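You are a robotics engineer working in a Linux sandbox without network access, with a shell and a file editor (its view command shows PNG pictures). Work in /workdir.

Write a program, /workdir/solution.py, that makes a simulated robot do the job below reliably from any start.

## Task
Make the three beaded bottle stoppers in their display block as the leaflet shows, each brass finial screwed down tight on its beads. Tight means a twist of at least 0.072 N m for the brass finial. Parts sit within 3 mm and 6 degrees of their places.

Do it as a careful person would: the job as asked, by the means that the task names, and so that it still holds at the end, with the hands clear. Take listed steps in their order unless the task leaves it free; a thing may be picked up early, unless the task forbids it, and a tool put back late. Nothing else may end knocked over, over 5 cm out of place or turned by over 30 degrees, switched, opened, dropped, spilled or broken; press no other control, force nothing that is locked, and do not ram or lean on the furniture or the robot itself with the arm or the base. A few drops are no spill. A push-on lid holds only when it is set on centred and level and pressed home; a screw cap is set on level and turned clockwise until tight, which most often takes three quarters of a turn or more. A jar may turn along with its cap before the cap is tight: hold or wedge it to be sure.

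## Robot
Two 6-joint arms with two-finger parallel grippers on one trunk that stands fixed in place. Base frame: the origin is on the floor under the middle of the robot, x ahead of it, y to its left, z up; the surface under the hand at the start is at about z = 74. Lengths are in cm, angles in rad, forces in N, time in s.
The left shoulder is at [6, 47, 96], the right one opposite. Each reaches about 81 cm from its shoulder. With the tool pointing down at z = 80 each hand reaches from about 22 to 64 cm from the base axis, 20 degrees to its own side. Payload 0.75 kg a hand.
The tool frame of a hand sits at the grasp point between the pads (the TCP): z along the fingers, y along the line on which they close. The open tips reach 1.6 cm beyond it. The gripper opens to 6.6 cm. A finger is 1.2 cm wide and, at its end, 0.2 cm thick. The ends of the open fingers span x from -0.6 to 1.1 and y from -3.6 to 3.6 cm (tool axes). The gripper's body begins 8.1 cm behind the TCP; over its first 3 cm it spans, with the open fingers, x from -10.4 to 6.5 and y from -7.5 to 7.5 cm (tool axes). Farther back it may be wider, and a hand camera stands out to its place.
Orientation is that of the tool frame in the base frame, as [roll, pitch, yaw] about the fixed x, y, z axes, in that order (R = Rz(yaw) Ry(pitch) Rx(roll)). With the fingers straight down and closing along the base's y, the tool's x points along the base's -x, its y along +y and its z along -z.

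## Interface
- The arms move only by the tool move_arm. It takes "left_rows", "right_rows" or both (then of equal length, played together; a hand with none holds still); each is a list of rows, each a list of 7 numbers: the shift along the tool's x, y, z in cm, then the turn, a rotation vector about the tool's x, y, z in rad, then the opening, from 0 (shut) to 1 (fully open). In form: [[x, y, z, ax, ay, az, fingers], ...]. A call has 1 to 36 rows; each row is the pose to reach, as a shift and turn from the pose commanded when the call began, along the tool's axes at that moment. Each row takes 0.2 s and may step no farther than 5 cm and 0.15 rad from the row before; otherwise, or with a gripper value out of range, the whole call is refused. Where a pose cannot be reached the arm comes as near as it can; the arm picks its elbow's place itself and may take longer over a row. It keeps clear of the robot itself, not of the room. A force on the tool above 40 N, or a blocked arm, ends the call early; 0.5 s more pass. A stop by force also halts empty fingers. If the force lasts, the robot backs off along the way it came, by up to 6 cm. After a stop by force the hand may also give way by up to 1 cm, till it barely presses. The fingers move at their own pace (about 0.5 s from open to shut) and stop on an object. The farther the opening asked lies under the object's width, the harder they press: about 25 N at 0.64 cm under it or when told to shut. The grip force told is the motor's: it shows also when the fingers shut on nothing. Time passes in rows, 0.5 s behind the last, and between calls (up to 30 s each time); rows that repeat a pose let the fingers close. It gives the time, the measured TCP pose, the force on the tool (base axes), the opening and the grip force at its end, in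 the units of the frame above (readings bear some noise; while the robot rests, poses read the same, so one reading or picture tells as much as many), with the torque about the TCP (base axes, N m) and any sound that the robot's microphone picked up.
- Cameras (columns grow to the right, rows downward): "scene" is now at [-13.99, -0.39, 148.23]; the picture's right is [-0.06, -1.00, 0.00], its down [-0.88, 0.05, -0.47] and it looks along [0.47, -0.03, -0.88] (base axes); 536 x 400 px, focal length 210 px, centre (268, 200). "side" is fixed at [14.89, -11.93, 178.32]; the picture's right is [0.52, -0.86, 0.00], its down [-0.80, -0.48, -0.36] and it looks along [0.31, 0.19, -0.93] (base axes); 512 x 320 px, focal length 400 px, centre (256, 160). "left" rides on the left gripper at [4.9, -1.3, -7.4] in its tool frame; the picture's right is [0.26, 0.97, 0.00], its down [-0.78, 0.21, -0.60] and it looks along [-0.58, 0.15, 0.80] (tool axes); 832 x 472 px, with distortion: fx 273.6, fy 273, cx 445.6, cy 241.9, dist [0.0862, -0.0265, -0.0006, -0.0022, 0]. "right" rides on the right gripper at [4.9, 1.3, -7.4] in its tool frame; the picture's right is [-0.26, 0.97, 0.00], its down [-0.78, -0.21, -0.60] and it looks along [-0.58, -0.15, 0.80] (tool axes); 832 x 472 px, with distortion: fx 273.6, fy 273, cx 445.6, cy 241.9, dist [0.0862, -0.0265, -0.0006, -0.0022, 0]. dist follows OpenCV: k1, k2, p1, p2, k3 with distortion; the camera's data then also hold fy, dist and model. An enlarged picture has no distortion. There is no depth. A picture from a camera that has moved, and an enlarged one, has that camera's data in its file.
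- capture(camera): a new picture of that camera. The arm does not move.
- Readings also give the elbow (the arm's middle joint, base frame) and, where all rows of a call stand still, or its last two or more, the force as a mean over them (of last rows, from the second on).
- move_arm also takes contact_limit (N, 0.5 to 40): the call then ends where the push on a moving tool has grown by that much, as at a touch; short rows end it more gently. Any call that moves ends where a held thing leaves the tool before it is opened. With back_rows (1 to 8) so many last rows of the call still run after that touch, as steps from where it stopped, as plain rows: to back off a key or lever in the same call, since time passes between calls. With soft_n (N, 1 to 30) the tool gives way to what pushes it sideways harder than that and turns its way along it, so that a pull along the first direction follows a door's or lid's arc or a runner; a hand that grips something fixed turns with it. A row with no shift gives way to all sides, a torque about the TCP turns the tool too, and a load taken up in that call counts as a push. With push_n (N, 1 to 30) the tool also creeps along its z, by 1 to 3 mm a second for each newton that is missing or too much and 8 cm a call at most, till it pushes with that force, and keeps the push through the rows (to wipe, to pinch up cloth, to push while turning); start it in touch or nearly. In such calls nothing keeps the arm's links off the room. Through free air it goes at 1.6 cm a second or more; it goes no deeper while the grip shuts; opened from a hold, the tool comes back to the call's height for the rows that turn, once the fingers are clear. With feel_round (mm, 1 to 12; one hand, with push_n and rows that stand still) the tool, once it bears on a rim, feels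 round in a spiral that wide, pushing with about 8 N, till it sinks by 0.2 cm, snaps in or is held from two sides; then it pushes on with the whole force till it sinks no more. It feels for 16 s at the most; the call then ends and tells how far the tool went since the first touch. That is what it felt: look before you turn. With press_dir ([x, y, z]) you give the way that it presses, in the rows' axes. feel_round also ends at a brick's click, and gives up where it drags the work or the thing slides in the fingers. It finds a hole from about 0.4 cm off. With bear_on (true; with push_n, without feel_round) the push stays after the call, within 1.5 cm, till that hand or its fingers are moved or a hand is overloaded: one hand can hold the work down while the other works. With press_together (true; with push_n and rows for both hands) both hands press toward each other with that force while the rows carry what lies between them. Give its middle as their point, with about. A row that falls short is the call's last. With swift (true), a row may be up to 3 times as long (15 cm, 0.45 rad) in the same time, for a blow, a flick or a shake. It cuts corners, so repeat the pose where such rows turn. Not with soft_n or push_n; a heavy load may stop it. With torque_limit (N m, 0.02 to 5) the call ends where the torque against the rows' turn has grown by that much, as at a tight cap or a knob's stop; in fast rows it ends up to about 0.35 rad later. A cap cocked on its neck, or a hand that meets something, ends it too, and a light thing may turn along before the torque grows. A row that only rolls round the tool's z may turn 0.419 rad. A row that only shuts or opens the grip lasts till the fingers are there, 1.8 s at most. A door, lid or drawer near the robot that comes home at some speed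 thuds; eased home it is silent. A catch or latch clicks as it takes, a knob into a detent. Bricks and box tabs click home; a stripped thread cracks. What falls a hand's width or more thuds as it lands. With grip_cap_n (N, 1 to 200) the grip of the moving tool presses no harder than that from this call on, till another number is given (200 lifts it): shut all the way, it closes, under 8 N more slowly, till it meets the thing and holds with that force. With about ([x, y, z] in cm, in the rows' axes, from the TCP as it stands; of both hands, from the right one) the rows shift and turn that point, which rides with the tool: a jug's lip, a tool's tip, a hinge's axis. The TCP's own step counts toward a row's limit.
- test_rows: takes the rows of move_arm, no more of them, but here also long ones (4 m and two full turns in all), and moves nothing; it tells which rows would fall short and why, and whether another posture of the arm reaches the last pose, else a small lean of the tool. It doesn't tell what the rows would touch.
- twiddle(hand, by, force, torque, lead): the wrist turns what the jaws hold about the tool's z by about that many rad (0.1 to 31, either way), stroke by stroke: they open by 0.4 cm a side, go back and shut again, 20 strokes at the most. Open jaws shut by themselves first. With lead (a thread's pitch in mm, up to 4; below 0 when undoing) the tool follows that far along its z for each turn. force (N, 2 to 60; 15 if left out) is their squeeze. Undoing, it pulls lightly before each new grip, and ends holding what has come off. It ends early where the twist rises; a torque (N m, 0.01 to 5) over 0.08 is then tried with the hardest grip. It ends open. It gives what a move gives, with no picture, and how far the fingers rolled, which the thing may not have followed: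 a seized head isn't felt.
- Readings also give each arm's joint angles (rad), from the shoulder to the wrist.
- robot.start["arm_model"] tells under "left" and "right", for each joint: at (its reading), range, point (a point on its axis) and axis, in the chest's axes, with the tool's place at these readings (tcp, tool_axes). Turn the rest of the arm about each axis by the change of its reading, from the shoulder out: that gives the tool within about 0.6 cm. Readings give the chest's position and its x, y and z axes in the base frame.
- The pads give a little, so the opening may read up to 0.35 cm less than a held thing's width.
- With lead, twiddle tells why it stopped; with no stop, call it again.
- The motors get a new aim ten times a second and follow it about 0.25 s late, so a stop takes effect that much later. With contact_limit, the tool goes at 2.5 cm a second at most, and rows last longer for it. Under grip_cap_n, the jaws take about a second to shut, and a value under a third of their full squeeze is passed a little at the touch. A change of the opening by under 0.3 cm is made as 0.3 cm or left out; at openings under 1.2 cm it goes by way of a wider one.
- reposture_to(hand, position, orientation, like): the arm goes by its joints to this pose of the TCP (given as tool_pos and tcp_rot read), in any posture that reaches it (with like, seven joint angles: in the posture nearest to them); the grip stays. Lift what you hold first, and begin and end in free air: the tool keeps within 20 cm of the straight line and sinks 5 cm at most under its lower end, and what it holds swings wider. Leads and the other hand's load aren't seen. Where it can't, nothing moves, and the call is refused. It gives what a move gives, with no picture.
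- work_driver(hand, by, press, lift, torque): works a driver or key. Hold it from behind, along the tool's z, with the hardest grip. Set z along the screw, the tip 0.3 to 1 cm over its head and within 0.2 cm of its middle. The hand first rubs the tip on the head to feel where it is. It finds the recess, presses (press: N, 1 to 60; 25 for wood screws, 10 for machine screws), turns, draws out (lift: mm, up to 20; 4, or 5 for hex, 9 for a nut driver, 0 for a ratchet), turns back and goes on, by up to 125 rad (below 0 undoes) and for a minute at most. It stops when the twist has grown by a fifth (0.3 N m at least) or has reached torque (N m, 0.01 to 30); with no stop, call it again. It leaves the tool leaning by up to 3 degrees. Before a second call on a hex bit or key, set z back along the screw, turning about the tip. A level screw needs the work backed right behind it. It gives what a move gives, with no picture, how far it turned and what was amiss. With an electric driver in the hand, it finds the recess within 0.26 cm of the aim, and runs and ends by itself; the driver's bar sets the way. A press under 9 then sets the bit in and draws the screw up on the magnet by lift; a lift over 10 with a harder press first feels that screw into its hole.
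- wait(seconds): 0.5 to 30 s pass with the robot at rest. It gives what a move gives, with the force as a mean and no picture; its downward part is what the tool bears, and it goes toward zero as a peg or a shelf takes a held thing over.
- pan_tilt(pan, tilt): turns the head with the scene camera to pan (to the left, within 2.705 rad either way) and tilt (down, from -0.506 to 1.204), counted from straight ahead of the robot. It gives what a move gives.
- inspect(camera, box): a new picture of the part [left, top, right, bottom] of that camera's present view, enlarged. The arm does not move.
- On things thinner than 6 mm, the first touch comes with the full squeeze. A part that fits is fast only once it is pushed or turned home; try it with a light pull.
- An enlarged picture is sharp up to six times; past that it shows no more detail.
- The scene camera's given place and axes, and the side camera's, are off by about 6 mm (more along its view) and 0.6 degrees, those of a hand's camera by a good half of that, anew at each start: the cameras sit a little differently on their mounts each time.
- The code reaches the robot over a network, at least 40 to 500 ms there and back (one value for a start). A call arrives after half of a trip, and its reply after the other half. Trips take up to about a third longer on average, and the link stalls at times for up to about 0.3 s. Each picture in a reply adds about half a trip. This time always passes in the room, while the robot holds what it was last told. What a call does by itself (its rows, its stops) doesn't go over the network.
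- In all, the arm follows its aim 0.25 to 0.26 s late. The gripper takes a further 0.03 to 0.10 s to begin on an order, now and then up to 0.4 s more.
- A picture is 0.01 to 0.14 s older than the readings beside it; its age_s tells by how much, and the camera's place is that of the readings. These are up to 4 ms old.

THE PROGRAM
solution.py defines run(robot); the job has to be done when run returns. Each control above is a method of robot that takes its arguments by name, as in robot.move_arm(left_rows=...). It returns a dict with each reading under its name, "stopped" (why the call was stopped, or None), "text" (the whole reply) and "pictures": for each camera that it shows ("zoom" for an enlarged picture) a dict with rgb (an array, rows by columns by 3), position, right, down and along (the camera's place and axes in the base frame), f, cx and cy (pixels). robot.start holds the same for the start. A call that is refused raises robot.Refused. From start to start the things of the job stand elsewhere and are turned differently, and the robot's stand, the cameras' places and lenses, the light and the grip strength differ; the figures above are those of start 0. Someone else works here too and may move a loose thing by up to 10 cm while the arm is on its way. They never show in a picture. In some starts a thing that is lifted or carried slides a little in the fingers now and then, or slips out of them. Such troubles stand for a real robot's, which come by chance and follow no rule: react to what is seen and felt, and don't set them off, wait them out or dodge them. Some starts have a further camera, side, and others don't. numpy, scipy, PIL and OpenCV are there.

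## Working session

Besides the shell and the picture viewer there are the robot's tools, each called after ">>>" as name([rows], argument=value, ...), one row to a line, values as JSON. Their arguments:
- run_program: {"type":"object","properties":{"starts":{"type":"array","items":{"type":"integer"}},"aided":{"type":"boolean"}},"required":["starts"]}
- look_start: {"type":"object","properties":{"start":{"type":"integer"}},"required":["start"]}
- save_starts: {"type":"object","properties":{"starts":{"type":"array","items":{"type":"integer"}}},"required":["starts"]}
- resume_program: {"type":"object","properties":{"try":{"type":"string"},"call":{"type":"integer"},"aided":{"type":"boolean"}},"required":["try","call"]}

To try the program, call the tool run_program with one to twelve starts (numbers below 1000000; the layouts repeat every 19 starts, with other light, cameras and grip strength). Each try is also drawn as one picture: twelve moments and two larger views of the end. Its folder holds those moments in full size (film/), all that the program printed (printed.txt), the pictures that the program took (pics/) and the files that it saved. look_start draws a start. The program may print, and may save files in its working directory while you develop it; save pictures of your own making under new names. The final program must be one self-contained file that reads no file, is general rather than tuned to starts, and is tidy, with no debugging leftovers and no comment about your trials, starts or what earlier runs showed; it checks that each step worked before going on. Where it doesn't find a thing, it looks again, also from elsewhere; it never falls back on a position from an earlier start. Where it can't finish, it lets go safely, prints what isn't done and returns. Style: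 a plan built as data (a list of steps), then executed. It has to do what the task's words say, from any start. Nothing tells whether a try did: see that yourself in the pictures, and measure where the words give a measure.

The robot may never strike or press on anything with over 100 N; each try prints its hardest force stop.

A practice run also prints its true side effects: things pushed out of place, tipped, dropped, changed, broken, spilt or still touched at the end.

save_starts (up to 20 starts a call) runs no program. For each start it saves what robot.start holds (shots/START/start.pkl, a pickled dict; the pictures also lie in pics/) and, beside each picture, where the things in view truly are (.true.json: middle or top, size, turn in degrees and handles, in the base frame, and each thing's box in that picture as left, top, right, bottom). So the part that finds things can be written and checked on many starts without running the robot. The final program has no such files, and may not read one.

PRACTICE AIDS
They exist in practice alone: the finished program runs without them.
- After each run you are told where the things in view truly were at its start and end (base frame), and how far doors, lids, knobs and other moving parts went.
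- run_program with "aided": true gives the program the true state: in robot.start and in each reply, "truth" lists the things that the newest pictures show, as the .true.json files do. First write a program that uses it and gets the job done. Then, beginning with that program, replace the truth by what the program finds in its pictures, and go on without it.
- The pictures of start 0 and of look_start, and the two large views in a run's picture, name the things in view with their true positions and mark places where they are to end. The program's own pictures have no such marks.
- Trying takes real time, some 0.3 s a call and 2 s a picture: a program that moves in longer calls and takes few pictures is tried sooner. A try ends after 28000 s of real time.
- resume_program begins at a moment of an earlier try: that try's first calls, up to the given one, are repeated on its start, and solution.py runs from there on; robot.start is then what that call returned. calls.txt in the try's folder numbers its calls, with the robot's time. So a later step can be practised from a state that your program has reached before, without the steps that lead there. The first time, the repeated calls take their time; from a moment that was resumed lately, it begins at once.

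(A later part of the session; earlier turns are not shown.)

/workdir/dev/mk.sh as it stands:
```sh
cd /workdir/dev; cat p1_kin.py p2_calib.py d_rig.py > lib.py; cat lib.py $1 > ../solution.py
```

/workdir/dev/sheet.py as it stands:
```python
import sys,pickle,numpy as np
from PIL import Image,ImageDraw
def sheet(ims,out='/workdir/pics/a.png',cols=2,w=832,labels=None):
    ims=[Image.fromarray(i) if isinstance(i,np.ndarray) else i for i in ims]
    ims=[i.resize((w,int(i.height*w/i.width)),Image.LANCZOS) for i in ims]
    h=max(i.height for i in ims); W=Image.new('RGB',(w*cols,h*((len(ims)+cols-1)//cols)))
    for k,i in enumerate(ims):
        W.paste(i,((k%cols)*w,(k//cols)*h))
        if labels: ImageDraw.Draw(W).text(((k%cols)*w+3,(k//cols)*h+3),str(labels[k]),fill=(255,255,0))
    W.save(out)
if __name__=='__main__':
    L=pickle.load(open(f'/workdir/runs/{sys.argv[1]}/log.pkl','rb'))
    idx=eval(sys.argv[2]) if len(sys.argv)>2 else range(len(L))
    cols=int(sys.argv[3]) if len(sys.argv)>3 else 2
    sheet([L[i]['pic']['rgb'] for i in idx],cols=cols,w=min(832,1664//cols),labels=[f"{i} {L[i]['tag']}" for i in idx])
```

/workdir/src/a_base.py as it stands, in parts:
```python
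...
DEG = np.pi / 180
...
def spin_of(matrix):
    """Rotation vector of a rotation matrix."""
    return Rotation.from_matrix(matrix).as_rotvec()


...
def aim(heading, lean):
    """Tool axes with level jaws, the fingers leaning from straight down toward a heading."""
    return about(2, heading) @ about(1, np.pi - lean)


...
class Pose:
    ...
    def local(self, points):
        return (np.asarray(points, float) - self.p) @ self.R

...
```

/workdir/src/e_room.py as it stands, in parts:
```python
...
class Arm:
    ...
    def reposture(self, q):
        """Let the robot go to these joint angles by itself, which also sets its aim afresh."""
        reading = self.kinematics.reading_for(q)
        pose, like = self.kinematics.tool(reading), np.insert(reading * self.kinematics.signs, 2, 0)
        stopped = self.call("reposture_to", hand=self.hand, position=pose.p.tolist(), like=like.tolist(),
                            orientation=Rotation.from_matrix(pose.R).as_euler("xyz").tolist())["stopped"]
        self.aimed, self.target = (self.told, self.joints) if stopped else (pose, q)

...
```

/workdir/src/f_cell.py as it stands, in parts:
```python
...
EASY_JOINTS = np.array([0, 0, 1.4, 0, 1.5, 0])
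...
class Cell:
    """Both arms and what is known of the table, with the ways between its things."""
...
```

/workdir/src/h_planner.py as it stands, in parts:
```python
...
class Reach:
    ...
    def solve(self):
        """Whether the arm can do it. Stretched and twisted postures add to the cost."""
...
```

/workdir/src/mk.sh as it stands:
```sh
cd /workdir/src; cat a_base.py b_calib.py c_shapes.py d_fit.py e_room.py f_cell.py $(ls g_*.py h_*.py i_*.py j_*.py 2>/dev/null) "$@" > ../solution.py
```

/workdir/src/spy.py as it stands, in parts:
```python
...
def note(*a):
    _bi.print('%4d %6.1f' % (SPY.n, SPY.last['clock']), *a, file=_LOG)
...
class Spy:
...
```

```bash
cd /workdir/runs; sed -n '/STEP 5/,$p' 036_start66/log.txt | grep -v "base \[\|   part \|!! \[" | cut -c1-200 | head -150
```

```text
 174  269.2 ==== STEP 5 put on the brass finial (middle stopper) cpu 78
 174  269.2 ==== STEP 6 screw down the brass finial (middle stopper) cpu 78
 174  269.2 ==== STEP 7 put on the steel stem (left stopper) cpu 78
 174  269.2 way steel stem R(0,-20) >(15,70)
 178  280.0 examine steel stem [(0.75, 'steel stem')] [ 46.68 -29.08  76.2 ] [-0.04  0.03  0.01] [1. 0. 0.]
 178  280.0 way steel stem R(0,-20) >(15,70)
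 181  285.7 gripped steel stem 2.9 [-1.01  0.    0.23] [-1.05  0.    0.24]
 186  295.2    above [ 0.01 -0.04 -0.02]  | true [46.9, 3.1, 85.2] yaw -82.0 tilt 1
 187  296.8    lowered [-0.   -0.07  0.07] [-1.6, -3.1, 0.0]
 188  298.2    lowered [0.01 0.04 0.05] [-0.3, -1.5, 1.1]
 192  300.8    confirm 0.69 [ 0.04  0.01 -0.09]  | true [47.0, 3.1, 81.5] yaw -82.0 tilt 0
 192  300.8 ==== STEP 8 put on the teal cube (left stopper) cpu 84
 192  300.8 way teal cube L(81,30) >(-50,30)
 195  314.5 examine teal cube [(0.75, 'teal cube'), (0.15, 'teal barrel')] [43.61 38.58 74.68] [-0.03  0.51 -0.03] [0.13 0.99 0.  ]
 195  314.5 way teal cube L(-98,-15) >(-50,75)
 197  323.7 examine teal cube [(0.79, 'teal cube'), (0.14, 'teal barrel')] [43.61 38.13 74.54] [-0.   -0.45 -0.14] [-0.99  0.13  0.  ]
 197  323.7 way teal cube L(82,30) >@36,16(-120,30) L(-30,-15) >(-50,75)
 199  342.5 examine teal cube [(0.8, 'teal cube'), (0.14, 'teal barrel')] [43.55 38.55 74.7 ] [-0.06  0.43  0.17] [ 0.99 -0.14  0.  ]
 199  342.5 way teal cube L(-8,-15) >(-50,75)
 199  342.5 TROUBLE put on the teal cube (left stopper) no grip on the teal cube holds up to a closer look
 199  342.5 way teal cube L(-8,-20) >(-50,70)
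 201  350.9 examine teal cube [(0.76, 'teal cube'), (0.2, 'teal barrel')] [43.66 38.24 74.34] [ 0.11 -0.32 -0.36] [-0.13 -0.99  0.  ]
 201  350.9 way teal cube L(83,-15)snug >(-50,75)
 203  363.3 examine teal cube [(0.81, 'teal cube'), (0.18, 'teal barrel')] [43.5  38.36 74.37] [-0.17  0.12  0.03] [0.13 0.99 0.  ]
 203  363.3 way teal cube L(82,-20)snug >(-50,70)
 205  373.2 gripped teal cube 1.79 [0.1  0.14 1.38] [ 0.05 -0.    1.42]
 210  383.0    above [0.01 0.06 0.01]  | true [46.6, 3.3, 88.1] yaw 130.0 tilt 1 stem [47.0, 3.1, 81.5] yaw -82.0 tilt 0
 211  384.6    lowered [ 0.11 -0.28  0.86] [-2.7, 2.5, 7.1]
 216  388.7    above [-0.04 -0.03 -0.  ]  | true [46.8, 3.2, 88.1] yaw 130.0 tilt 1 stem [47.0, 3.0, 81.5] yaw -81.0 tilt 0
 217  390.3    lowered [ 0.05 -0.08  0.23] [-1.1, 0.3, 1.7]
 218  392.5    lowered [ 0.05 -0.06  0.11] [-0.8, 1.5, 3.3]
 222  395.1    confirm 0.79 [ 0.09 -0.1   0.06]  | true [47.0, 3.0, 81.7] yaw 130.0 tilt 0 stem [46.9, 3.1, 81.5] yaw -80.0 tilt 0
 222  395.1 ==== STEP 9 put on the white round (left stopper) cpu 120
 222  395.1 way white round L(-60,30) >(-45,30)
 224  401.5 examine white round [(0.77, 'white round'), (0.16, 'white barrel')] [ 36.55 -13.21  75.8 ] [ 0.12  0.01 -0.14] [0. 0. 1.]
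 224  401.5 way white round L(-60,30) >(-45,30)
 227  406.3 gripped white round 2.09 [ 0.31 -0.    0.96] [0.22 0.   0.95]
 232  412.2    above [-0.02 -0.02 -0.09]  | true [46.9, 3.2, 88.3] yaw 64.0 tilt 1 stem [46.9, 3.1, 81.5] yaw -80.0 tilt 0
 233  413.8    lowered [ 0.06 -0.    0.06] [1.1, -1.6, 0.6]
 234  415.4    lowered [0.05 0.02 0.09] [0.8, -1.0, 0.5]
 238  417.9    confirm 0.77 [ 0.02 -0.01  0.1 ]  | true [47.0, 3.1, 83.5] yaw 65.0 tilt 0 stem [46.9, 3.1, 81.5] yaw -80.0 tilt 0
 238  417.9 ==== STEP 10 put on the pink barrel (left stopper) cpu 123
 238  417.9 way pink barrel L(-75,30) >(-45,30)
 240  422.8 examine pink barrel [(0.28, 'pink cube'), (0.77, 'pink barrel')] [54.36  7.   75.93] [ 0.08 -0.13 -0.02] [0. 0. 1.]
 240  422.8 way pink barrel L(-75,30) >(-45,30)
 243  427.4 gripped pink barrel 1.68 [ 0.28 -0.01  0.96] [0.22 0.   0.95]
 254  436.6    above [0.07 0.07 0.02]  | true [47.3, 2.6, 87.9] yaw 177.0 tilt 19 stem [46.9, 3.1, 81.5] yaw -80.0 tilt 0
 255  438.2    lowered [0.17 0.1  0.2 ] [-0.1, -1.2, 1.1]
 256  439.4    lowered [0.31 0.18 0.31] [2.9, -1.4, 1.8]
 260  441.9 not seated pink barrel 0.14809354662121038 [ 0.05 -0.05  0.17]
 260  441.9 TROUBLE put on the pink barrel (left stopper) the pink barrel is not on its seat
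 263  446.9 not seated pink barrel 0.1450929444404765 [-0.05 -0.05  0.25]
 274  464.6 spot? [57.25  1.75 74.66] 0.27 ['pink'] {'barrel': 0.39, 'cube': 0.28}
 274  464.6 TROUBLE put on the pink barrel (left stopper) there is no way to move the pink barrel
 274  464.6 TROUBLE put on the pink barrel (left stopper) there is no way to move the pink barrel
 274  464.6 TROUBLE put on the pink barrel (left stopper) there is no way to move the pink barrel
 274  464.6 TROUBLE put on the pink barrel (left stopper) there is no way to move the pink barrel
 274  464.6 TROUBLE put on the pink barrel (left stopper) there is no way to move the pink barrel
 274  464.6 ==== STEP 11 put on the brass finial (left stopper) cpu 133
 274  464.6 ==== STEP 12 screw down the brass finial (left stopper) cpu 133
 274  464.6 ==== STEP 13 put on the steel stem (right stopper) cpu 133
 274  464.6 way steel stem R(0,-20) >(45,69)
 276  474.0 examine steel stem [(0.61, 'steel stem')] [ 46.68 -22.84  76.26] [-0.08  0.06  0.07] [1.   0.   0.02]
 276  474.0 way steel stem R(0,-20) >(45,69)
 278  478.2 gripped steel stem 2.81 [-1.16  0.14 -0.02] [-1.04  0.    0.22]
 285  488.9    above [ 0.09 -0.    0.04]  | true [46.7, -11.1, 85.1] yaw -49.0 tilt 5
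 286  490.5    lowered [0.03 0.01 0.2 ] [-3.5, -3.2, 3.9]
 287  491.9    lowered [0.16 0.06 0.19] [0.7, -0.6, 2.5]
 291  494.5    confirm 0.57 [ 0.14 -0.08 -0.05]  | true [47.0, -11.0, 81.5] yaw -45.0 tilt 0
 291  494.5 ==== STEP 14 put on the pink cube (right stopper) cpu 136
 291  494.5 way pink cube R(126,35) >(75,35)
 293  504.4 examine pink cube [(0.82, 'pink cube'), (0.17, 'pink barrel')] [31.57 11.71 75.99] [-0.2   0.26 -0.05] [0. 0. 1.]
 293  504.4 way pink cube R(126,35) >(75,35)
 298  511.6 gripped pink cube 1.82 [0.3  0.31 1.29] [0.22 0.   0.95]
 305  521.0    above [ 0.07 -0.06  0.02]  | true [46.8, -11.1, 88.1] yaw 164.0 tilt 2 stem [47.0, -11.0, 81.5] yaw -45.0 tilt 0
 306  522.6    lowered [-0.12  0.07 -0.  ] [1.4, 0.2, 0.8]
 307  524.7    lowered [-0.04  0.12  0.04] [0.3, 0.1, 1.4]
 311  527.3    confirm 0.77 [0.04 0.02 0.06]  | true [47.0, -11.1, 81.7] yaw 165.0 tilt 0 stem [47.0, -11.0, 81.5] yaw -45.0 tilt 0
 311  527.3 ==== STEP 15 put on the blue round (right stopper) cpu 141
 311  527.3 way blue round R(75,25) >(45,25)
 313  533.5 examine blue round [(0.76, 'blue round')] [26.13  8.12 75.97] [-0.08  0.23 -0.12] [0. 0. 1.]
 313  533.5 way blue round R(75,25) >(45,25)
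 318  540.3 gripped blue round 2.07 [ 0.52 -0.1   1.11] [0.22 0.   0.95]
 324  547.6    above [ 0.07 -0.02  0.01]  | true [46.7, -11.1, 88.2] yaw 72.0 tilt 1 stem [47.0, -11.0, 81.5] yaw -45.0 tilt 0
 325  549.2    lowered [-0.14 -0.09 -0.12] [0.5, 1.3, 1.6]
 326  550.9    lowered [-0.09 -0.07 -0.01] [1.7, 0.9, 1.2]
 330  553.4    confirm 0.78 [0.08 0.05 0.01]  | true [47.0, -11.0, 83.5] yaw 74.0 tilt 0 stem [47.0, -11.0, 81.5] yaw -46.0 tilt 0
 330  553.4 ==== STEP 16 put on the white barrel (right stopper) cpu 144
 330  553.4 way white barrel L(-84,-15) >(-30,75)
 333  562.1 examine white barrel [(0.65, 'white barrel')] [30.63 38.03 74.69] [-0.02  0.01 -0.04] [ 0.09 -1.    0.  ]
 333  562.1 way white barrel L(-85,-15) >(-30,75)
 335  566.8 gripped white barrel 1.56 [0.21 0.   0.98] [0.22 0.   0.95]
 340  576.9    above [ 0.07 -0.    0.07]  | true [46.8, -11.0, 88.0] yaw 37.0 tilt 179 stem [47.0, -11.0, 81.5] yaw -46.0 tilt 0
 341  578.4    lowered [0.1  0.06 0.1 ] [-2.6, 3.9, 1.7]
 342  579.6    lowered [0.05 0.04 0.08] [-1.5, 3.3, 1.6]
 346  582.4    confirm 0.64 [0.04 0.02 0.05]  | true [47.0, -11.0, 85.3] yaw 37.0 tilt 180 stem [47.0, -11.0, 81.5] yaw -46.0 tilt 0
 346  582.4 ==== STEP 17 put on the brass finial (right stopper) cpu 149
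 346  582.4 way brass finial R(30,35) >(60,35)
 349  599.1 examine brass finial [(0.75, 'brass finial')] [ 31.05 -33.79  75.81] [-0.05 -0.01 -0.1 ] [0. 0. 1.]
 349  599.1 way brass finial R(30,35) >(60,35)
 351  602.8 gripped brass finial 1.52 [0.47 0.02 1.04] [0.22 0.   1.08]
 356  609.2    above [-0.07 -0.01 -0.07]  | true [47.0, -11.0, 88.0] yaw -76.0 tilt 2 stem [47.0, -11.0, 81.5] yaw -46.0 tilt 0
 357  610.7    lowered [ 0.03 -0.05  0.23] [-1.5, -1.0, 3.8]
 359  610.7    set on [-0.2  -0.28 -0.75]  | true [47.0, -11.0, 87.5] yaw -76.0 tilt 0 stem [47.0, -11.0, 81.5] yaw -47.0 tilt 0
 362  612.7 TROUBLE put on the brass finial (right stopper) the collar is not where it was
 363  614.1 way brass finial R(30,35) >(75,35)
 448  722.4 block [0, 0.25, 0.63, 0.23]
 448  722.4 spot? [26.75 22.75 75.86] 0.73 ['teal'] {'barrel': 0.53, 'cube': 0.26}
 448  722.4 spot? [ 42.   -18.75  75.86] 0.53 ['brass', 'yellow'] {'round': 0.27, 'finial': 0.64}
 448  722.4 spot? [36.5  15.75 75.86] 0.53 ['brass', 'yellow'] {'round': 0.33, 'finial': 0.46}
 448  722.4 spot? [ 50.5  -42.25  75.86] 0.51 ['brass', 'yellow'] {'round': 0.29, 'finial': 0.64}
 448  722.4 spot? [57.25  1.75 74.66] 0.34 ['pink'] {'barrel': 0.45, 'cube': 0.3}
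 448  722.4 way brass finial R(30,15) >(45,15)
 450  751.1 examine brass finial [(0.78, 'brass finial')] [ 41.97 -18.66  75.85] [ 0.    0.04 -0.07] [0. 0. 1.]
 450  751.1 way brass finial R(30,15) >(45,15)
 453  755.8 gripped brass finial 1.47 [ 0.19 -0.02  1.03] [0.22 0.   1.08]
 457  759.7 TROUBLE put on the brass finial (right stopper) the collar is not where it was
 458  761.1 way brass finial R(30,15) >(60,15)
 541  866.7 block [0, 0.25, 0.64, 0.19]
 541  866.7 spot? [26.75 22.75 75.86] 0.73 ['teal'] {'barrel': 0.53, 'cube': 0.26}
 541  866.7 spot? [34.5   0.75 75.86] 0.55 ['brass', 'yellow'] {'round': 0.29, 'finial': 0.63}
 541  866.7 spot? [36.5  15.75 75.86] 0.52 ['brass', 'yellow'] {'round': 0.35, 'finial': 0.39}
 541  866.7 spot? [ 50.5  -42.25  75.86] 0.51 ['brass', 'yellow'] {'round': 0.26, 'finial': 0.64}
 541  866.7 spot? [57.25  1.75 74.66] 0.33 ['pink'] {'barrel': 0.43, 'cube': 0.29}
 541  866.7 way brass finial R(60,25) >(75,25)
 543  898.5 examine brass finial [(0.76, 'brass finial')] [34.58  0.77 76.03] [-0.05  0.03 -0.04] [0. 0. 1.]
 543  898.5 way brass finial R(60,20) >(60,20)
 548  905.4 gripped brass finial 1.45 [0.18 0.01 1.07] [0.22 0.   1.08]
 552  909.5 TROUBLE put on the brass finial (right stopper) the collar is not where it was
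 553  910.9 way brass finial R(60,20) >(60,20)
 636 1017.3 block [0, 0.21, 0.62, 0.17]
 636 1017.3 spot? [26.75 23.   75.86] 0.83 ['teal'] {'barrel': 0.54, 'cube': 0.25}
 636 1017.3 spot? [ 50.5  -42.    75.86] 0.54 ['brass', 'yellow'] {'round': 0.28, 'finial': 0.65}
 636 1017.3 spot? [36.75 16.25 75.86] 0.52 ['brass', 'yellow'] {'round': 0.32, 'finial': 0.46}
 636 1017.3 spot? [57.25  1.75 74.66] 0.35 ['pink'] {'barrel': 0.43, 'cube': 0.31}
 636 1017.3 way brass finial R(90,30) >(15,30)
 638 1034.4 examine brass finial [(0.68, 'brass finial')] [ 50.51 -42.25  75.82] [-0.09 -0.15  0.08] [0. 0. 1.]
 638 1034.4 way brass finial R(75,30) >(30,30)
 641 1039.6 gripped brass finial 1.52 [0.2  0.01 1.07] [0.22 0.   1.08]
 645 1045.0 TROUBLE put on the brass finial (right stopper) the collar is not where it was
 646 1046.5 way brass finial R(75,30) >(60,30)
 733 1161.1 block [0, 0.25, 0.2, 0.65]
 733 1161.1 spot? [26.75 22.75 75.86] 0.69 ['teal'] {'barrel': 0.59, 'cube': 0.24}
 733 1161.1 spot? [36.75 16.25 75.86] 0.62 ['brass', 'yellow'] {'round': 0.32, 'finial': 0.49}
 733 1161.1 spot? [30.75 14.5  75.86] 0.38 ['brass', 'yellow'] {'round': 0.3, 'finial': 0.43}
 733 1161.1 spot? [30.   11.5  75.86] 0.34 ['brass', 'yellow'] {'round': 0.3, 'finial': 0.48}
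 733 1161.1 spot? [57.25  1.75 74.66] 0.34 ['pink'] {'barrel': 0.45, 'cube': 0.31}
 733 1161.1 spot? [ 49.25 -29.    75.86] 0.22 ['brass'] {'finial': 0.23}
 733 1161.1 way brass finial R(75,35) >(0,35)
 735 1181.3 examine brass finial [(0.52, 'brass finial')] [30.49 14.16 76.03] [-0.06 -0.06 -0.06] [ 0.74 -0.68  0.  ]
```

```bash
cd /workdir/runs/036_start66; sed -n '/STEP 10/,/STEP 11/p' log.txt | cut -c1-220 | head -24;  grep -A16 " 351  602.8" log.txt | cut -c1-220; cat /workdir/tools/sheet.py; ls shots | sed -n '1,400p' | tr '\n' ' ' | cut -c1-900
```

```text
 238  417.9 ==== STEP 10 put on the pink barrel (left stopper) cpu 123
 238  417.9 way pink barrel L(-75,30) >(-45,30)
 240  422.8 examine pink barrel [(0.28, 'pink cube'), (0.77, 'pink barrel')] [54.36  7.   75.93] [ 0.08 -0.13 -0.02] [0. 0. 1.]
 240  422.8 way pink barrel L(-75,30) >(-45,30)
 243  427.4 gripped pink barrel 1.68 [ 0.28 -0.01  0.96] [0.22 0.   0.95]
 247  431.5    base [(0.68, array([0.05, 0.01, 0.15])), (0.0, array([0., 0., 0.]))]
 247  431.5    part 0.36 [ 6.54  4.31 -0.1  -0.12  0.12  0.14]
 250  433.2    base [(0.69, array([0.08, 0.  , 0.12])), (0.0, array([0., 0., 0.]))]
 250  433.2    part 0.3 [ 5.34  6.35 -0.11 -0.21  0.1   0.08]
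 253  434.9    base [(0.67, array([0.12, 0.07, 0.12])), (0.0, array([0., 0., 0.]))]
 253  434.9    part 0.35 [ 2.42  1.7   0.02 -0.14  0.12  0.04]
 254  436.6    above [0.07 0.07 0.02]  | true [47.3, 2.6, 87.9] yaw 177.0 tilt 19 stem [46.9, 3.1, 81.5] yaw -80.0 tilt 0
 255  438.2    lowered [0.17 0.1  0.2 ] [-0.1, -1.2, 1.1]
 256  439.4    lowered [0.31 0.18 0.31] [2.9, -1.4, 1.8]
 260  441.9    base [(0.58, array([0.34, 0.31, 0.14])), (0.0, array([0., 0., 0.]))]
 260  441.9    part 0.15 [ 0.2  -0.35 -0.26  0.06 -0.05  0.17]
 260  441.9 not seated pink barrel 0.14809354662121038 [ 0.05 -0.05  0.17]
 260  441.9 TROUBLE put on the pink barrel (left stopper) the pink barrel is not on its seat
 263  446.9    base [(0.52, array([0.05, 0.  , 0.1 ])), (0.0, array([0., 0., 0.]))]
 263  446.9    part 0.15 [ 0.49 -0.11  0.72 -0.04 -0.05  0.25]
 263  446.9 not seated pink barrel 0.1450929444404765 [-0.05 -0.05  0.25]
 274  464.6 spot? [57.25  1.75 74.66] 0.27 ['pink'] {'barrel': 0.39, 'cube': 0.28}
 274  464.6 TROUBLE put on the pink barrel (left stopper) there is no way to move the pink barrel
 274  464.6 TROUBLE put on the pink barrel (left stopper) there is no way to move the pink barrel
 351  602.8 gripped brass finial 1.52 [0.47 0.02 1.04] [0.22 0.   1.08]
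 355  607.4    base [(0.69, array([ 0.02, -0.02,  0.05])), (0.0, array([0., 0., 0.]))]
 355  607.4    part 0.65 [ 0.46 -1.26 -0.01 -0.12 -0.09  0.01]
 356  609.2    above [-0.07 -0.01 -0.07]  | true [47.0, -11.0, 88.0] yaw -76.0 tilt 2 stem [47.0, -11.0, 81.5] yaw -46.0 tilt 0
 357  610.7    lowered [ 0.03 -0.05  0.23] [-1.5, -1.0, 3.8]
 359  610.7    base [(0.61, array([-0.04, -0.05,  0.05])), (0.0, array([0., 0., 0.]))]
 359  610.7    part 0.61 [ 5.82 -3.33 -0.03 -0.35 -0.35 -0.59]
 359  610.7    set on [-0.2  -0.28 -0.75]  | true [47.0, -11.0, 87.5] yaw -76.0 tilt 0 stem [47.0, -11.0, 81.5] yaw -47.0 tilt 0
 362  612.7 TROUBLE put on the brass finial (right stopper) the collar is not where it was
 363  614.1 way brass finial R(30,35) >(75,35)
 367  621.8    !! ['heard: thud']
 448  722.4 block [0, 0.25, 0.63, 0.23]
 448  722.4 spot? [26.75 22.75 75.86] 0.73 ['teal'] {'barrel': 0.53, 'cube': 0.26}
 448  722.4 spot? [ 42.   -18.75  75.86] 0.53 ['brass', 'yellow'] {'round': 0.27, 'finial': 0.64}
 448  722.4 spot? [36.5  15.75 75.86] 0.53 ['brass', 'yellow'] {'round': 0.33, 'finial': 0.46}
 448  722.4 spot? [ 50.5  -42.25  75.86] 0.51 ['brass', 'yellow'] {'round': 0.29, 'finial': 0.64}
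 448  722.4 spot? [57.25  1.75 74.66] 0.34 ['pink'] {'barrel': 0.45, 'cube': 0.3}
0082.jpg 0087.jpg 0088.jpg 0094.jpg 0095.jpg 0098.jpg 0106.jpg 0107.jpg 0115.jpg 0116.jpg 0119.jpg 0127.jpg 0128.jpg 0136.jpg 0137.jpg 0140.jpg 0146.jpg 0152.jpg 0158.jpg 0164.jpg 0170.jpg 0178.jpg 0184.jpg 0185.jpg 0191.jpg 0192.jpg 0195.jpg 0197.jpg 0199.jpg 0201.jpg 0203.jpg 0208.jpg 0209.jpg 0213.jpg 0214.jpg 0221.jpg 0222.jpg 0224.jpg 0230.jpg 0231.jpg 0237.jpg 0238.jpg 0240.jpg 0246.jpg 0247.jpg 0249.jpg 0250.jpg 0252.jpg 0253.jpg 0259.jpg 0260.jpg 0262.jpg 0263.jpg 0276.jpg 0281.jpg 0282.jpg 0290.jpg 0291.jpg 0293.jpg 0301.jpg 0302.jpg 0310.jpg 0311.jpg 0313.jpg 0321.jpg 0322.jpg 0329.jpg 0330.jpg 0333.jpg 0338.jpg 0339.jpg 0345.jpg 0346.jpg 0349.jpg 0354.jpg 0355.jpg 0358.jpg 0359.jpg 0450.jpg 0543.jpg 0638.jpg 0735.jpg 0738.jpg 0748.jpg 0757.jpg cat: /workdir/tools/sheet.py: No such file or directory
```

```bash
cat > /workdir/src/sh.py <<'EOF'
# python3 sh.py run n1 n2 ... -> /tmp/s.png  (sheet of shots)
import sys,glob,cv2,numpy as np
d=glob.glob('/workdir/runs/'+sys.argv[1]+'*')[0]
ims=[cv2.imread(f'{d}/shots/{int(n):04d}.jpg') for n in sys.argv[2:]]
ims=[cv2.resize(i,(624,354),interpolation=cv2.INTER_AREA) for i in ims if i is not None]
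c=3 if len(ims)>4 else 2
while len(ims)%c: ims.append(ims[0]*0)
cv2.imwrite('/tmp/s.png',np.vstack([np.hstack(ims[i:i+c]) for i in range(0,len(ims),c)]))
EOF
cd /workdir/src; python3 sh.py 036_start66 240 246 247 252 259 262 354 358 359
```

```text
(no output)
```

View /tmp/s.png

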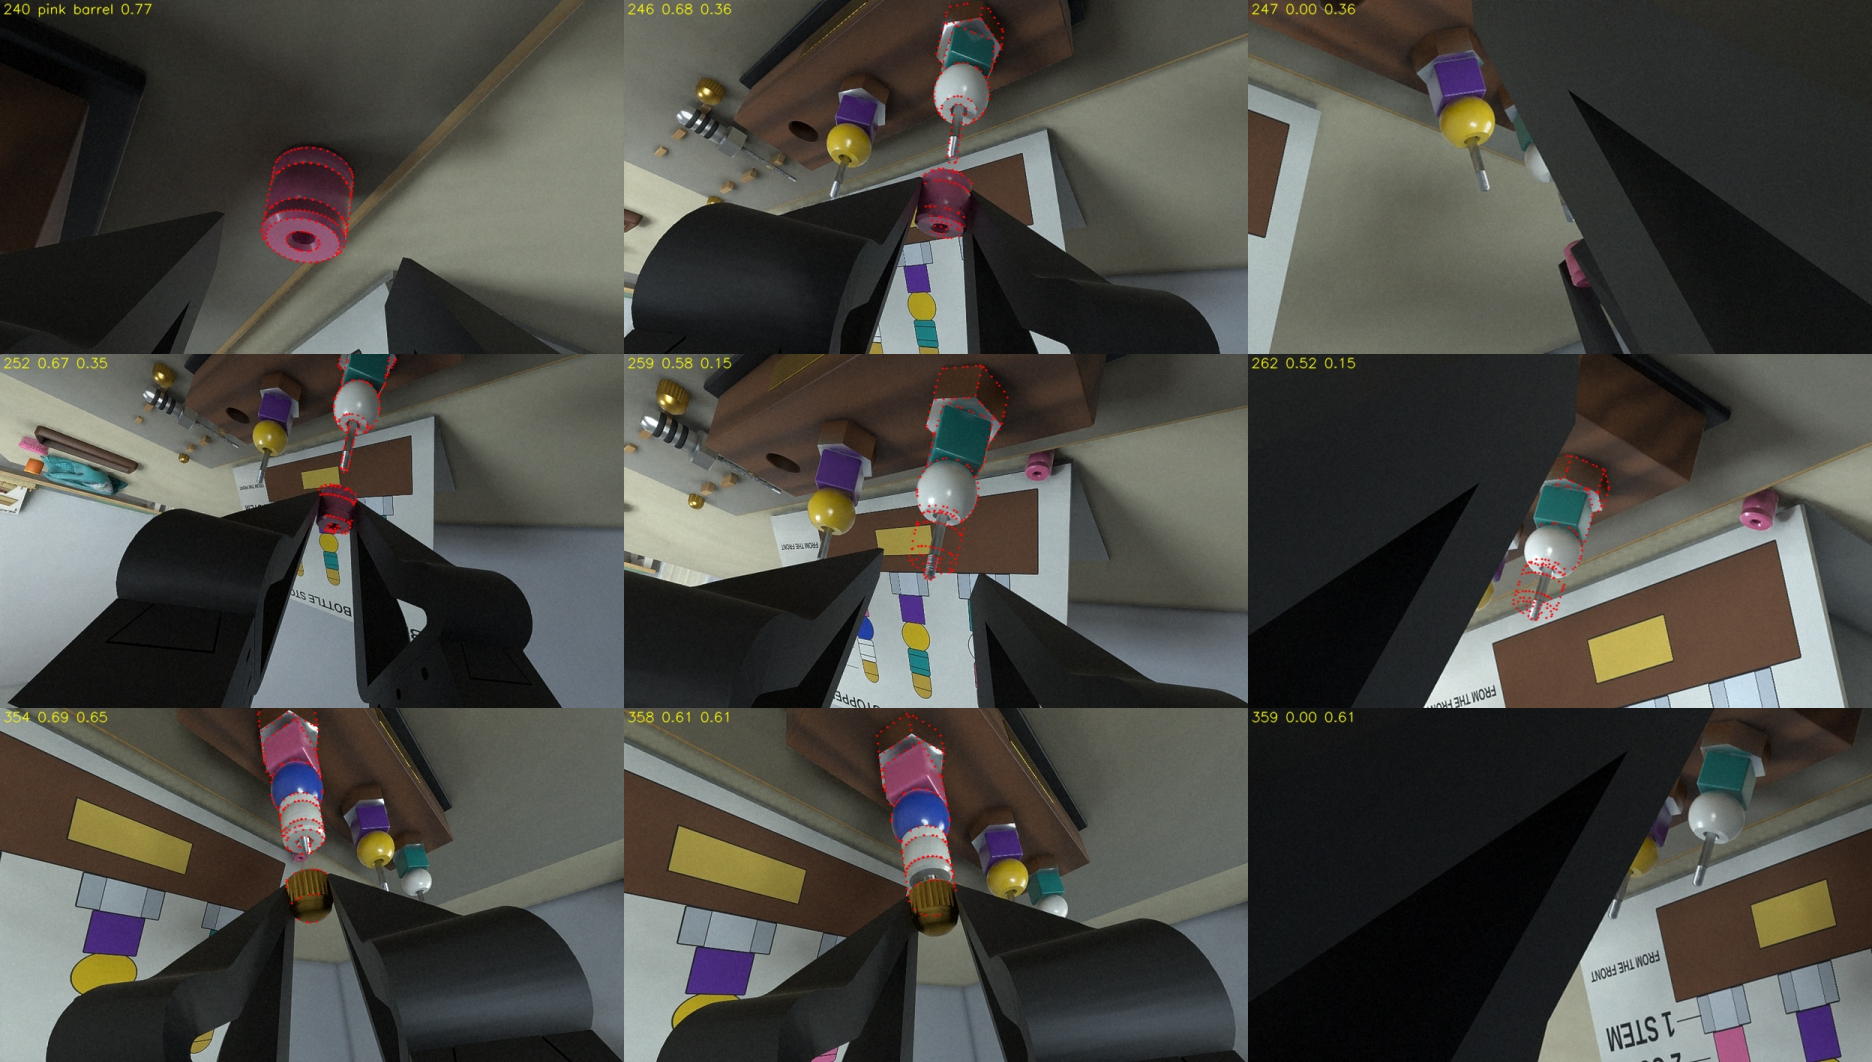

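```bash
cd /workdir/runs; sed -n '/STEP 2 /,/STEP 3/p' 036_start58/log.txt | cut -c1-200; sed -n '/STEP 8 /,/STEP 9/p' 036_start58/log.txt | cut -c1-200 | tail -12; sed -n '/STEP 8 /,/STEP 9/p' 036_start69/log.txt | grep -v "base \[\|   part " | cut -c1-180 | awk 'NR<16 || /examine|gripped|TROUBLE|way|confirm/'
```

```text
 111  216.9 ==== STEP 2 put on the purple cube (middle stopper) cpu 73
 111  216.9 way purple cube L(4,20) >(-45,20)
 114  229.5 examine purple cube [(0.85, 'purple cube')] [51.11 27.81 75.9 ] [ 0.06  0.04 -0.2 ] [0. 0. 1.]
 114  229.5 way purple cube L(4,20) >(-45,20)
 116  233.6 gripped purple cube 1.8 [0.35 0.04 1.03] [0.22 0.   0.95]
 120  238.7    base [(0.63, array([-0.05,  0.13,  0.05])), (0.6, array([-0.07,  0.01,  0.2 ]))]
 120  238.7    part 0.69 [-2.18 -2.43  0.25 -0.14  0.11  0.24]
 122  242.7    above [-0.08 -0.05  0.05]  | true [52.1, 11.1, 87.9] yaw -135.0 tilt 4 stem [52.0, 11.0, 81.5] yaw -45.0 tilt 0
 123  244.5    lowered [ 0.    0.   -0.05] [1.8, -0.7, 1.1]
 124  246.9    lowered [-0.05  0.03  0.05] [1.2, 0.0, 0.7]
 128  249.9    base [(0.51, array([ 0.33, -0.23,  0.47])), (0.41, array([-0.21,  0.13,  0.13]))]
 128  249.9    part 0.73 [-0.98  0.32 -2.52 -0.28  0.26 -0.45]
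 128  249.9 not seated purple cube 0.7328494822415103 [-0.27  0.25 -0.46]
 128  249.9 TROUBLE put on the purple cube (middle stopper) the purple cube is not on its seat
 131  255.1    base [(0.74, array([-0.05,  0.04,  0.01])), (0.54, array([-0.07,  0.15,  0.17]))]
 131  255.1    part 0.46 [ 0.05  0.23 22.95 -0.09  0.15  0.15]
 131  255.1    base [(0.74, array([-0.07,  0.07,  0.02])), (0.53, array([-0.06,  0.03,  0.02]))]
 131  255.1    part 0.64 [-0.54  0.37 21.64 -0.05  0.03  0.12]
 131  255.1    base [(0.74, array([-0.08,  0.09,  0.04])), (0.54, array([-0.09,  0.04,  0.05]))]
 131  255.1    part 0.77 [-0.49 -0.17  4.34 -0.    0.05  0.1 ]
 131  255.1    base [(0.74, array([-0.05,  0.04,  0.01])), (0.55, array([-0.1 ,  0.06,  0.05]))]
 131  255.1    part 0.77 [ -0.57  -0.53 -17.43   0.01   0.04   0.1 ]
 131  255.1    base [(0.74, array([-0.05,  0.04,  0.01])), (0.57, array([0.01, 0.15, 0.18]))]
 131  255.1    part 0.33 [ 0.77  0.3  -1.32  0.05  0.25  0.11]
 131  255.1    confirm 0.77 [-0.    0.05  0.1 ]  | true [52.0, 11.1, 81.7] yaw -135.0 tilt 0 stem [52.0, 11.1, 81.5] yaw -46.0 tilt 0
 131  255.1 ==== STEP 3 put on the yellow round (middle stopper) cpu 76
 411  836.2    base [(0.69, array([0.1 , 0.04, 0.11])), (0.0, array([0., 0., 0.]))]
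 411  836.2    part 0.75 [  0.8    0.75 -27.6    0.09  -0.05   0.06]
 411  836.2    base [(0.69, array([0.09, 0.05, 0.12])), (0.0, array([0., 0., 0.]))]
 411  836.2    part 0.37 [0.14 0.9  0.53 0.01 0.   0.02]
 411  836.2    base [(0.69, array([0.09, 0.05, 0.12])), (0.0, array([0., 0., 0.]))]
 411  836.2    part 0.77 [ 1.08  0.44 18.18  0.07 -0.04  0.05]
 411  836.2    base [(0.69, array([0.08, 0.06, 0.13])), (0.0, array([0., 0., 0.]))]
 411  836.2    part 0.76 [ 0.54  0.02 -3.83  0.06 -0.02  0.05]
 411  836.2    base [(0.69, array([0.1 , 0.04, 0.11])), (0.0, array([0., 0., 0.]))]
 411  836.2    part 0.77 [  0.94   0.56 -25.68   0.08  -0.04   0.05]
 411  836.2    confirm 0.77 [ 0.08 -0.04  0.05]  | true [52.2, 17.9, 81.7] yaw -30.0 tilt 0 stem [52.1, 17.9, 81.5] yaw -121.0 tilt 0
 411  836.2 ==== STEP 9 put on the white round (left stopper) cpu 142
 459  858.7 ==== STEP 8 put on the teal cube (left stopper) cpu 147
 459  858.7 way teal cube L(-39,-15)snug >(-21,75)
 461  871.7 examine teal cube [(0.7, 'teal cube')] [27.98 28.9  74.51] [-0.14  0.11 -0.24] [ 0.76 -0.65  0.  ]
 461  871.7 way teal cube L(-41,-15)snug >(-21,75)
 466  883.9 gripped teal cube 1.79 [0.13 0.05 1.53] [0.09 0.   1.43]
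 476  896.7    above [-0.02  0.02 -0.12]  | true [51.4, 28.0, 87.8] yaw 69.0 tilt 172 stem [52.2, 28.0, 81.5] yaw -110.0 tilt 1
 477  898.5    lowered [ 0.42 -0.12  1.31] [-2.4, 1.5, 12.7]
 484  905.5    above [ 0.01 -0.1   0.07]  | true [51.3, 28.1, 87.8] yaw 69.0 tilt 172 stem [52.3, 27.9, 81.5] yaw -111.0 tilt 1
 485  907.1    lowered [ 0.36 -0.02  1.19] [-3.8, 1.0, 11.3]
 489  910.8    above [-0.07  0.01 -0.08]  | true [51.5, 27.8, 88.0] yaw 69.0 tilt 173 stem [52.2, 27.9, 81.5] yaw -110.0 tilt 0
 490  912.6    lowered [ 0.33 -0.11  1.11] [-2.5, 1.4, 10.6]
 495  917.4    above [0.05 0.04 0.  ]  | true [51.7, 27.9, 87.9] yaw 70.0 tilt 172 stem [52.2, 27.9, 81.5] yaw -110.0 tilt 0
 496  919.1    lowered [ 0.3  -0.18  1.15] [-4.2, 1.3, 9.7]
 500  922.7    above [ 0.08  0.06 -0.03]  | true [51.5, 28.0, 88.0] yaw 69.0 tilt 172 stem [52.3, 27.9, 81.5] yaw -110.0 tilt 0
 501  924.4    lowered [ 0.33 -0.15  1.19] [-4.0, 0.1, 11.2]
 502  925.9 TROUBLE put on the teal cube (left stopper) the teal cube won't go down
 503  927.0 way teal cube L(-41,-15)snug >(-75,-15)
 508  938.3 way teal cube L(-75,-15) >(-51,75)
 510  941.1 examine teal cube [(0.76, 'teal cube')] [34.36 12.07 75.64] [ 0.07  0.15 -0.3 ] [ 0.25 -0.97  0.  ]
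 510  941.1 way teal cube L(-76,-20)snug >(-21,70)
 514  951.3 gripped teal cube 1.79 [0.05 0.08 1.42] [0.05 0.   1.42]
 546  991.5 TROUBLE put on the teal cube (left stopper) the teal cube won't go down
 547  992.6 way teal cube L(-76,-20)snug >(-45,-20)
 552 1003.2 way teal cube L(-45,-25) >(-21,65)
 554 1005.2 examine teal cube [(0.75, 'teal cube')] [34.46 12.03 75.59] [ 0.17  0.1  -0.34] [0.7  0.71 0.  ]
 554 1005.2 way teal cube L(-135,-15)snug >(-21,75)
 556 1016.6 examine teal cube [(0.71, 'teal cube')] [34.4  11.76 75.72] [-0.06 -0.27  0.12] [-0.72 -0.7   0.  ]
 556 1016.6 way teal cube L(-136,-25) >(-21,65)
 561 1024.7 gripped teal cube 1.76 [ 0.21 -0.19  1.4 ] [0.22 0.   0.95]
 598 1069.6 TROUBLE put on the teal cube (left stopper) the teal cube won't go down
 599 1070.7 way teal cube L(-136,-25) >(-30,-25)
 604 1081.6 way teal cube L(-30,-30) >(-51,60)
 606 1083.4 examine teal cube [(0.74, 'teal cube')] [34.06 12.03 75.8 ] [-0.23  0.11 -0.14] [0.52 0.85 0.  ]
 606 1083.4 way teal cube L(59,-25) >(-21,65)
 608 1090.7 examine teal cube [(0.78, 'teal cube')] [33.89 11.97 75.59] [-0.16 -0.06 -0.21] [-0.51 -0.86  0.  ]
 608 1090.7 way teal cube L(59,-30)snug >(-21,60)
 613 1102.8 gripped teal cube 1.79 [0.   0.05 1.47] [-0.03  0.    1.38]
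 625 1119.9    confirm 0.67 [0.05 0.01 0.08]  | true [52.1, 28.0, 81.7] yaw 69.0 tilt 180 stem [52.2, 28.0, 81.5] yaw -108.0 tilt 0
```

```bash
cd /workdir/runs; sed -n '/STEP 8 /,/STEP 9/p' 036_start69/log.txt | cut -c1-180 | sed -n 5,24p; cd ../src; python3 sh.py 036_start69 461 470 471 473 474 479 480; cp /tmp/s.png /tmp/s1.png;  python3 sh.py 036_start58 127 128 130 131
```

```text
 466  883.9 gripped teal cube 1.79 [0.13 0.05 1.53] [0.09 0.   1.43]
 470  890.0    base [(0.79, array([ 0.04, -0.03,  0.25])), (0.0, array([0., 0., 0.]))]
 470  890.0    part 0.78 [-2.56 -7.12  0.3   0.43  0.04  0.15]
 473  892.1    base [(0.82, array([ 0.03, -0.02,  0.07])), (0.0, array([0., 0., 0.]))]
 473  892.1    part 0.78 [-0.15 -0.45 -0.38  0.02  0.02  0.06]
 476  896.7    above [-0.02  0.02 -0.12]  | true [51.4, 28.0, 87.8] yaw 69.0 tilt 172 stem [52.2, 28.0, 81.5] yaw -110.0 tilt 1
 477  898.5    lowered [ 0.42 -0.12  1.31] [-2.4, 1.5, 12.7]
 480  900.0    base [(0.74, array([-0.11,  0.03,  0.15])), (0.0, array([0., 0., 0.]))]
 480  900.0    part 0.78 [-0.01 -0.1  -0.17 -0.05  0.01 -0.06]
 484  905.5    above [ 0.01 -0.1   0.07]  | true [51.3, 28.1, 87.8] yaw 69.0 tilt 172 stem [52.3, 27.9, 81.5] yaw -111.0 tilt 1
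 485  907.1    lowered [ 0.36 -0.02  1.19] [-3.8, 1.0, 11.3]
 488  908.7    base [(0.77, array([ 0.13, -0.03,  0.24])), (0.0, array([0., 0., 0.]))]
 488  908.7    part 0.77 [-0.08 -0.08 -0.3   0.03 -0.01  0.04]
 489  910.8    above [-0.07  0.01 -0.08]  | true [51.5, 27.8, 88.0] yaw 69.0 tilt 173 stem [52.2, 27.9, 81.5] yaw -110.0 tilt 0
 490  912.6    lowered [ 0.33 -0.11  1.11] [-2.5, 1.4, 10.6]
 493  914.1    base [(0.75, array([ 0.22, -0.08,  0.22])), (0.0, array([0., 0., 0.]))]
 493  914.1    part 0.76 [ 0.16 -0.09 -0.48 -0.01 -0.   -0.01]
 495  917.4    above [0.05 0.04 0.  ]  | true [51.7, 27.9, 87.9] yaw 70.0 tilt 172 stem [52.2, 27.9, 81.5] yaw -110.0 tilt 0
 496  919.1    lowered [ 0.3  -0.18  1.15] [-4.2, 1.3, 9.7]
 499  920.6    base [(0.76, array([ 0.19, -0.07,  0.22])), (0.0, array([0., 0., 0.]))][ WARN:0@0.040] global loadsave.cpp:275 findDecoder imread_('/workdir/runs/036_start69/shots/0471.jpg'): can't open/read file: check file path/integrity
[ WARN:0@0.044] global loadsave.cpp:275 findDecoder imread_('/workdir/runs/036_start69/shots/0474.jpg'): can't open/read file: check file path/integrity
```

View /tmp/s1.png

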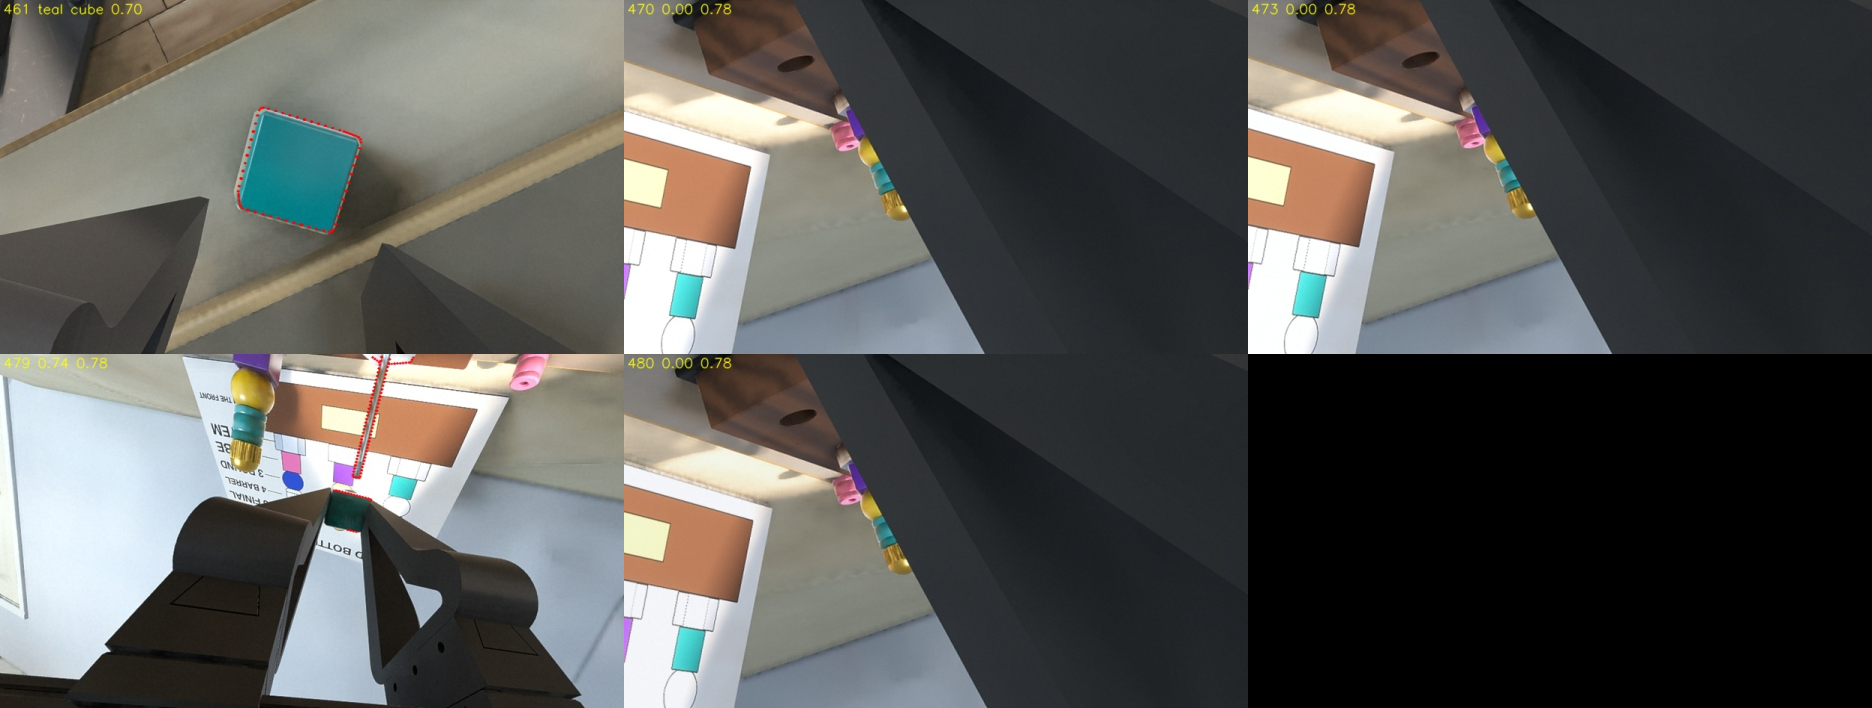

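View /tmp/s.png

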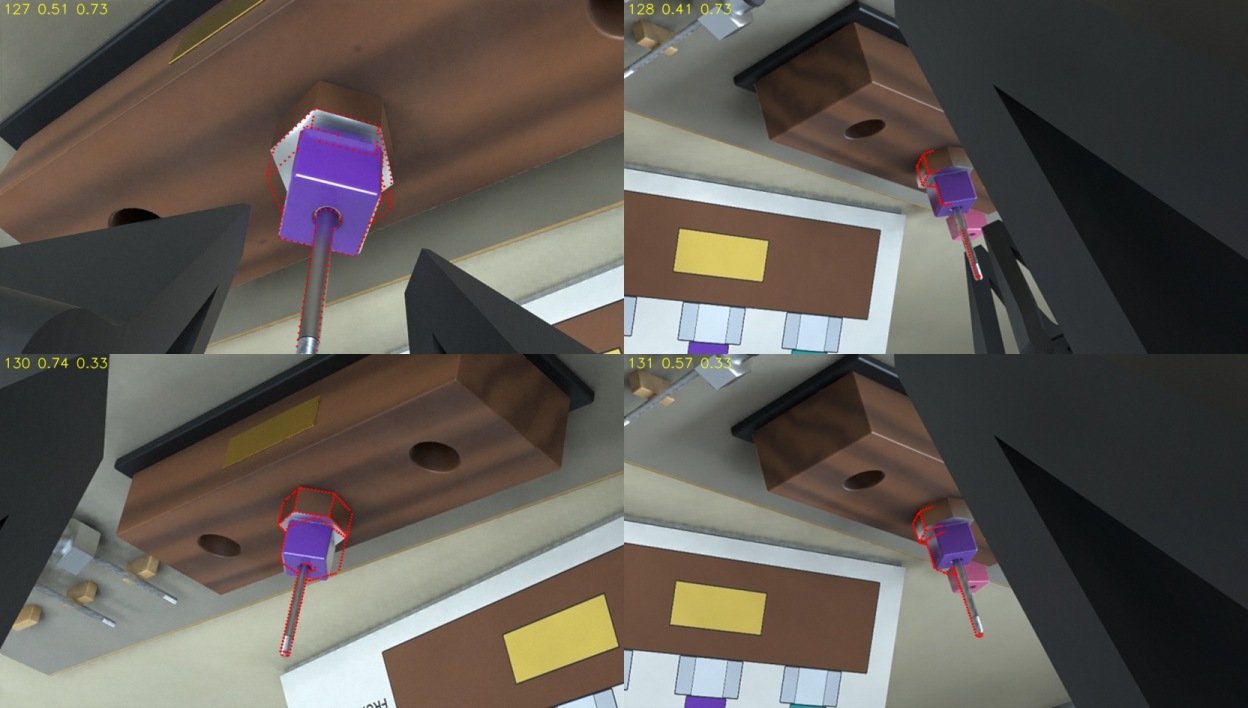

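```bash
cd /workdir/src; cat > x7.py <<'EOF'

def run(robot):
    global SPY
    SPY = Spy(robot)
    cell = Cell(robot, []); rng = np.random.default_rng(int(abs(robot.start['left_tool_pos'][0] * 100))); out = []
    for arm in cell.arms: arm.reposture(arm.joints)
    t0 = _tm.time()
    for n in range(900):
        arm = cell.arms[n % 2]; K = arm.kinematics
        while True:
            pose = Pose(np.array([rng.uniform(16, 42), arm.side * rng.uniform(-15, 68), rng.choice([rng.uniform(75, 82), rng.uniform(75, 105)])]), aim(rng.uniform(-np.pi, np.pi), rng.uniform(-35, 76) * DEG))
            q = K.solve(pose, EASY_JOINTS)
            if q is not None and abs(q[4]) > 0.2: break
        path = np.linspace(arm.target, q, 31)[1:]
        if np.any(np.sign(path[:, 4]) != np.sign(arm.target[4])): continue
        rows = [np.r_[arm.aimed.local(p.p), spin_of(arm.aimed.R.T @ p.R), 0.5].tolist() for p in map(K.tool, path)]
        try: r = robot.test_rows(**{arm.hand + '_rows': rows})
        except robot.Refused as e: r = dict(text='REFUSED ' + str(e))
        out.append((arm.hand, path, r['text']))
        if n < 12: note(n, pose.p, {k: v for k, v in r.items() if k != 'pictures'})
        if _tm.time() - t0 > 420: break
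    _pk.dump(out, open('tests.pkl', 'wb'))
EOF
sh mk.sh spy.py x7.py
```

```text
(no output)
```

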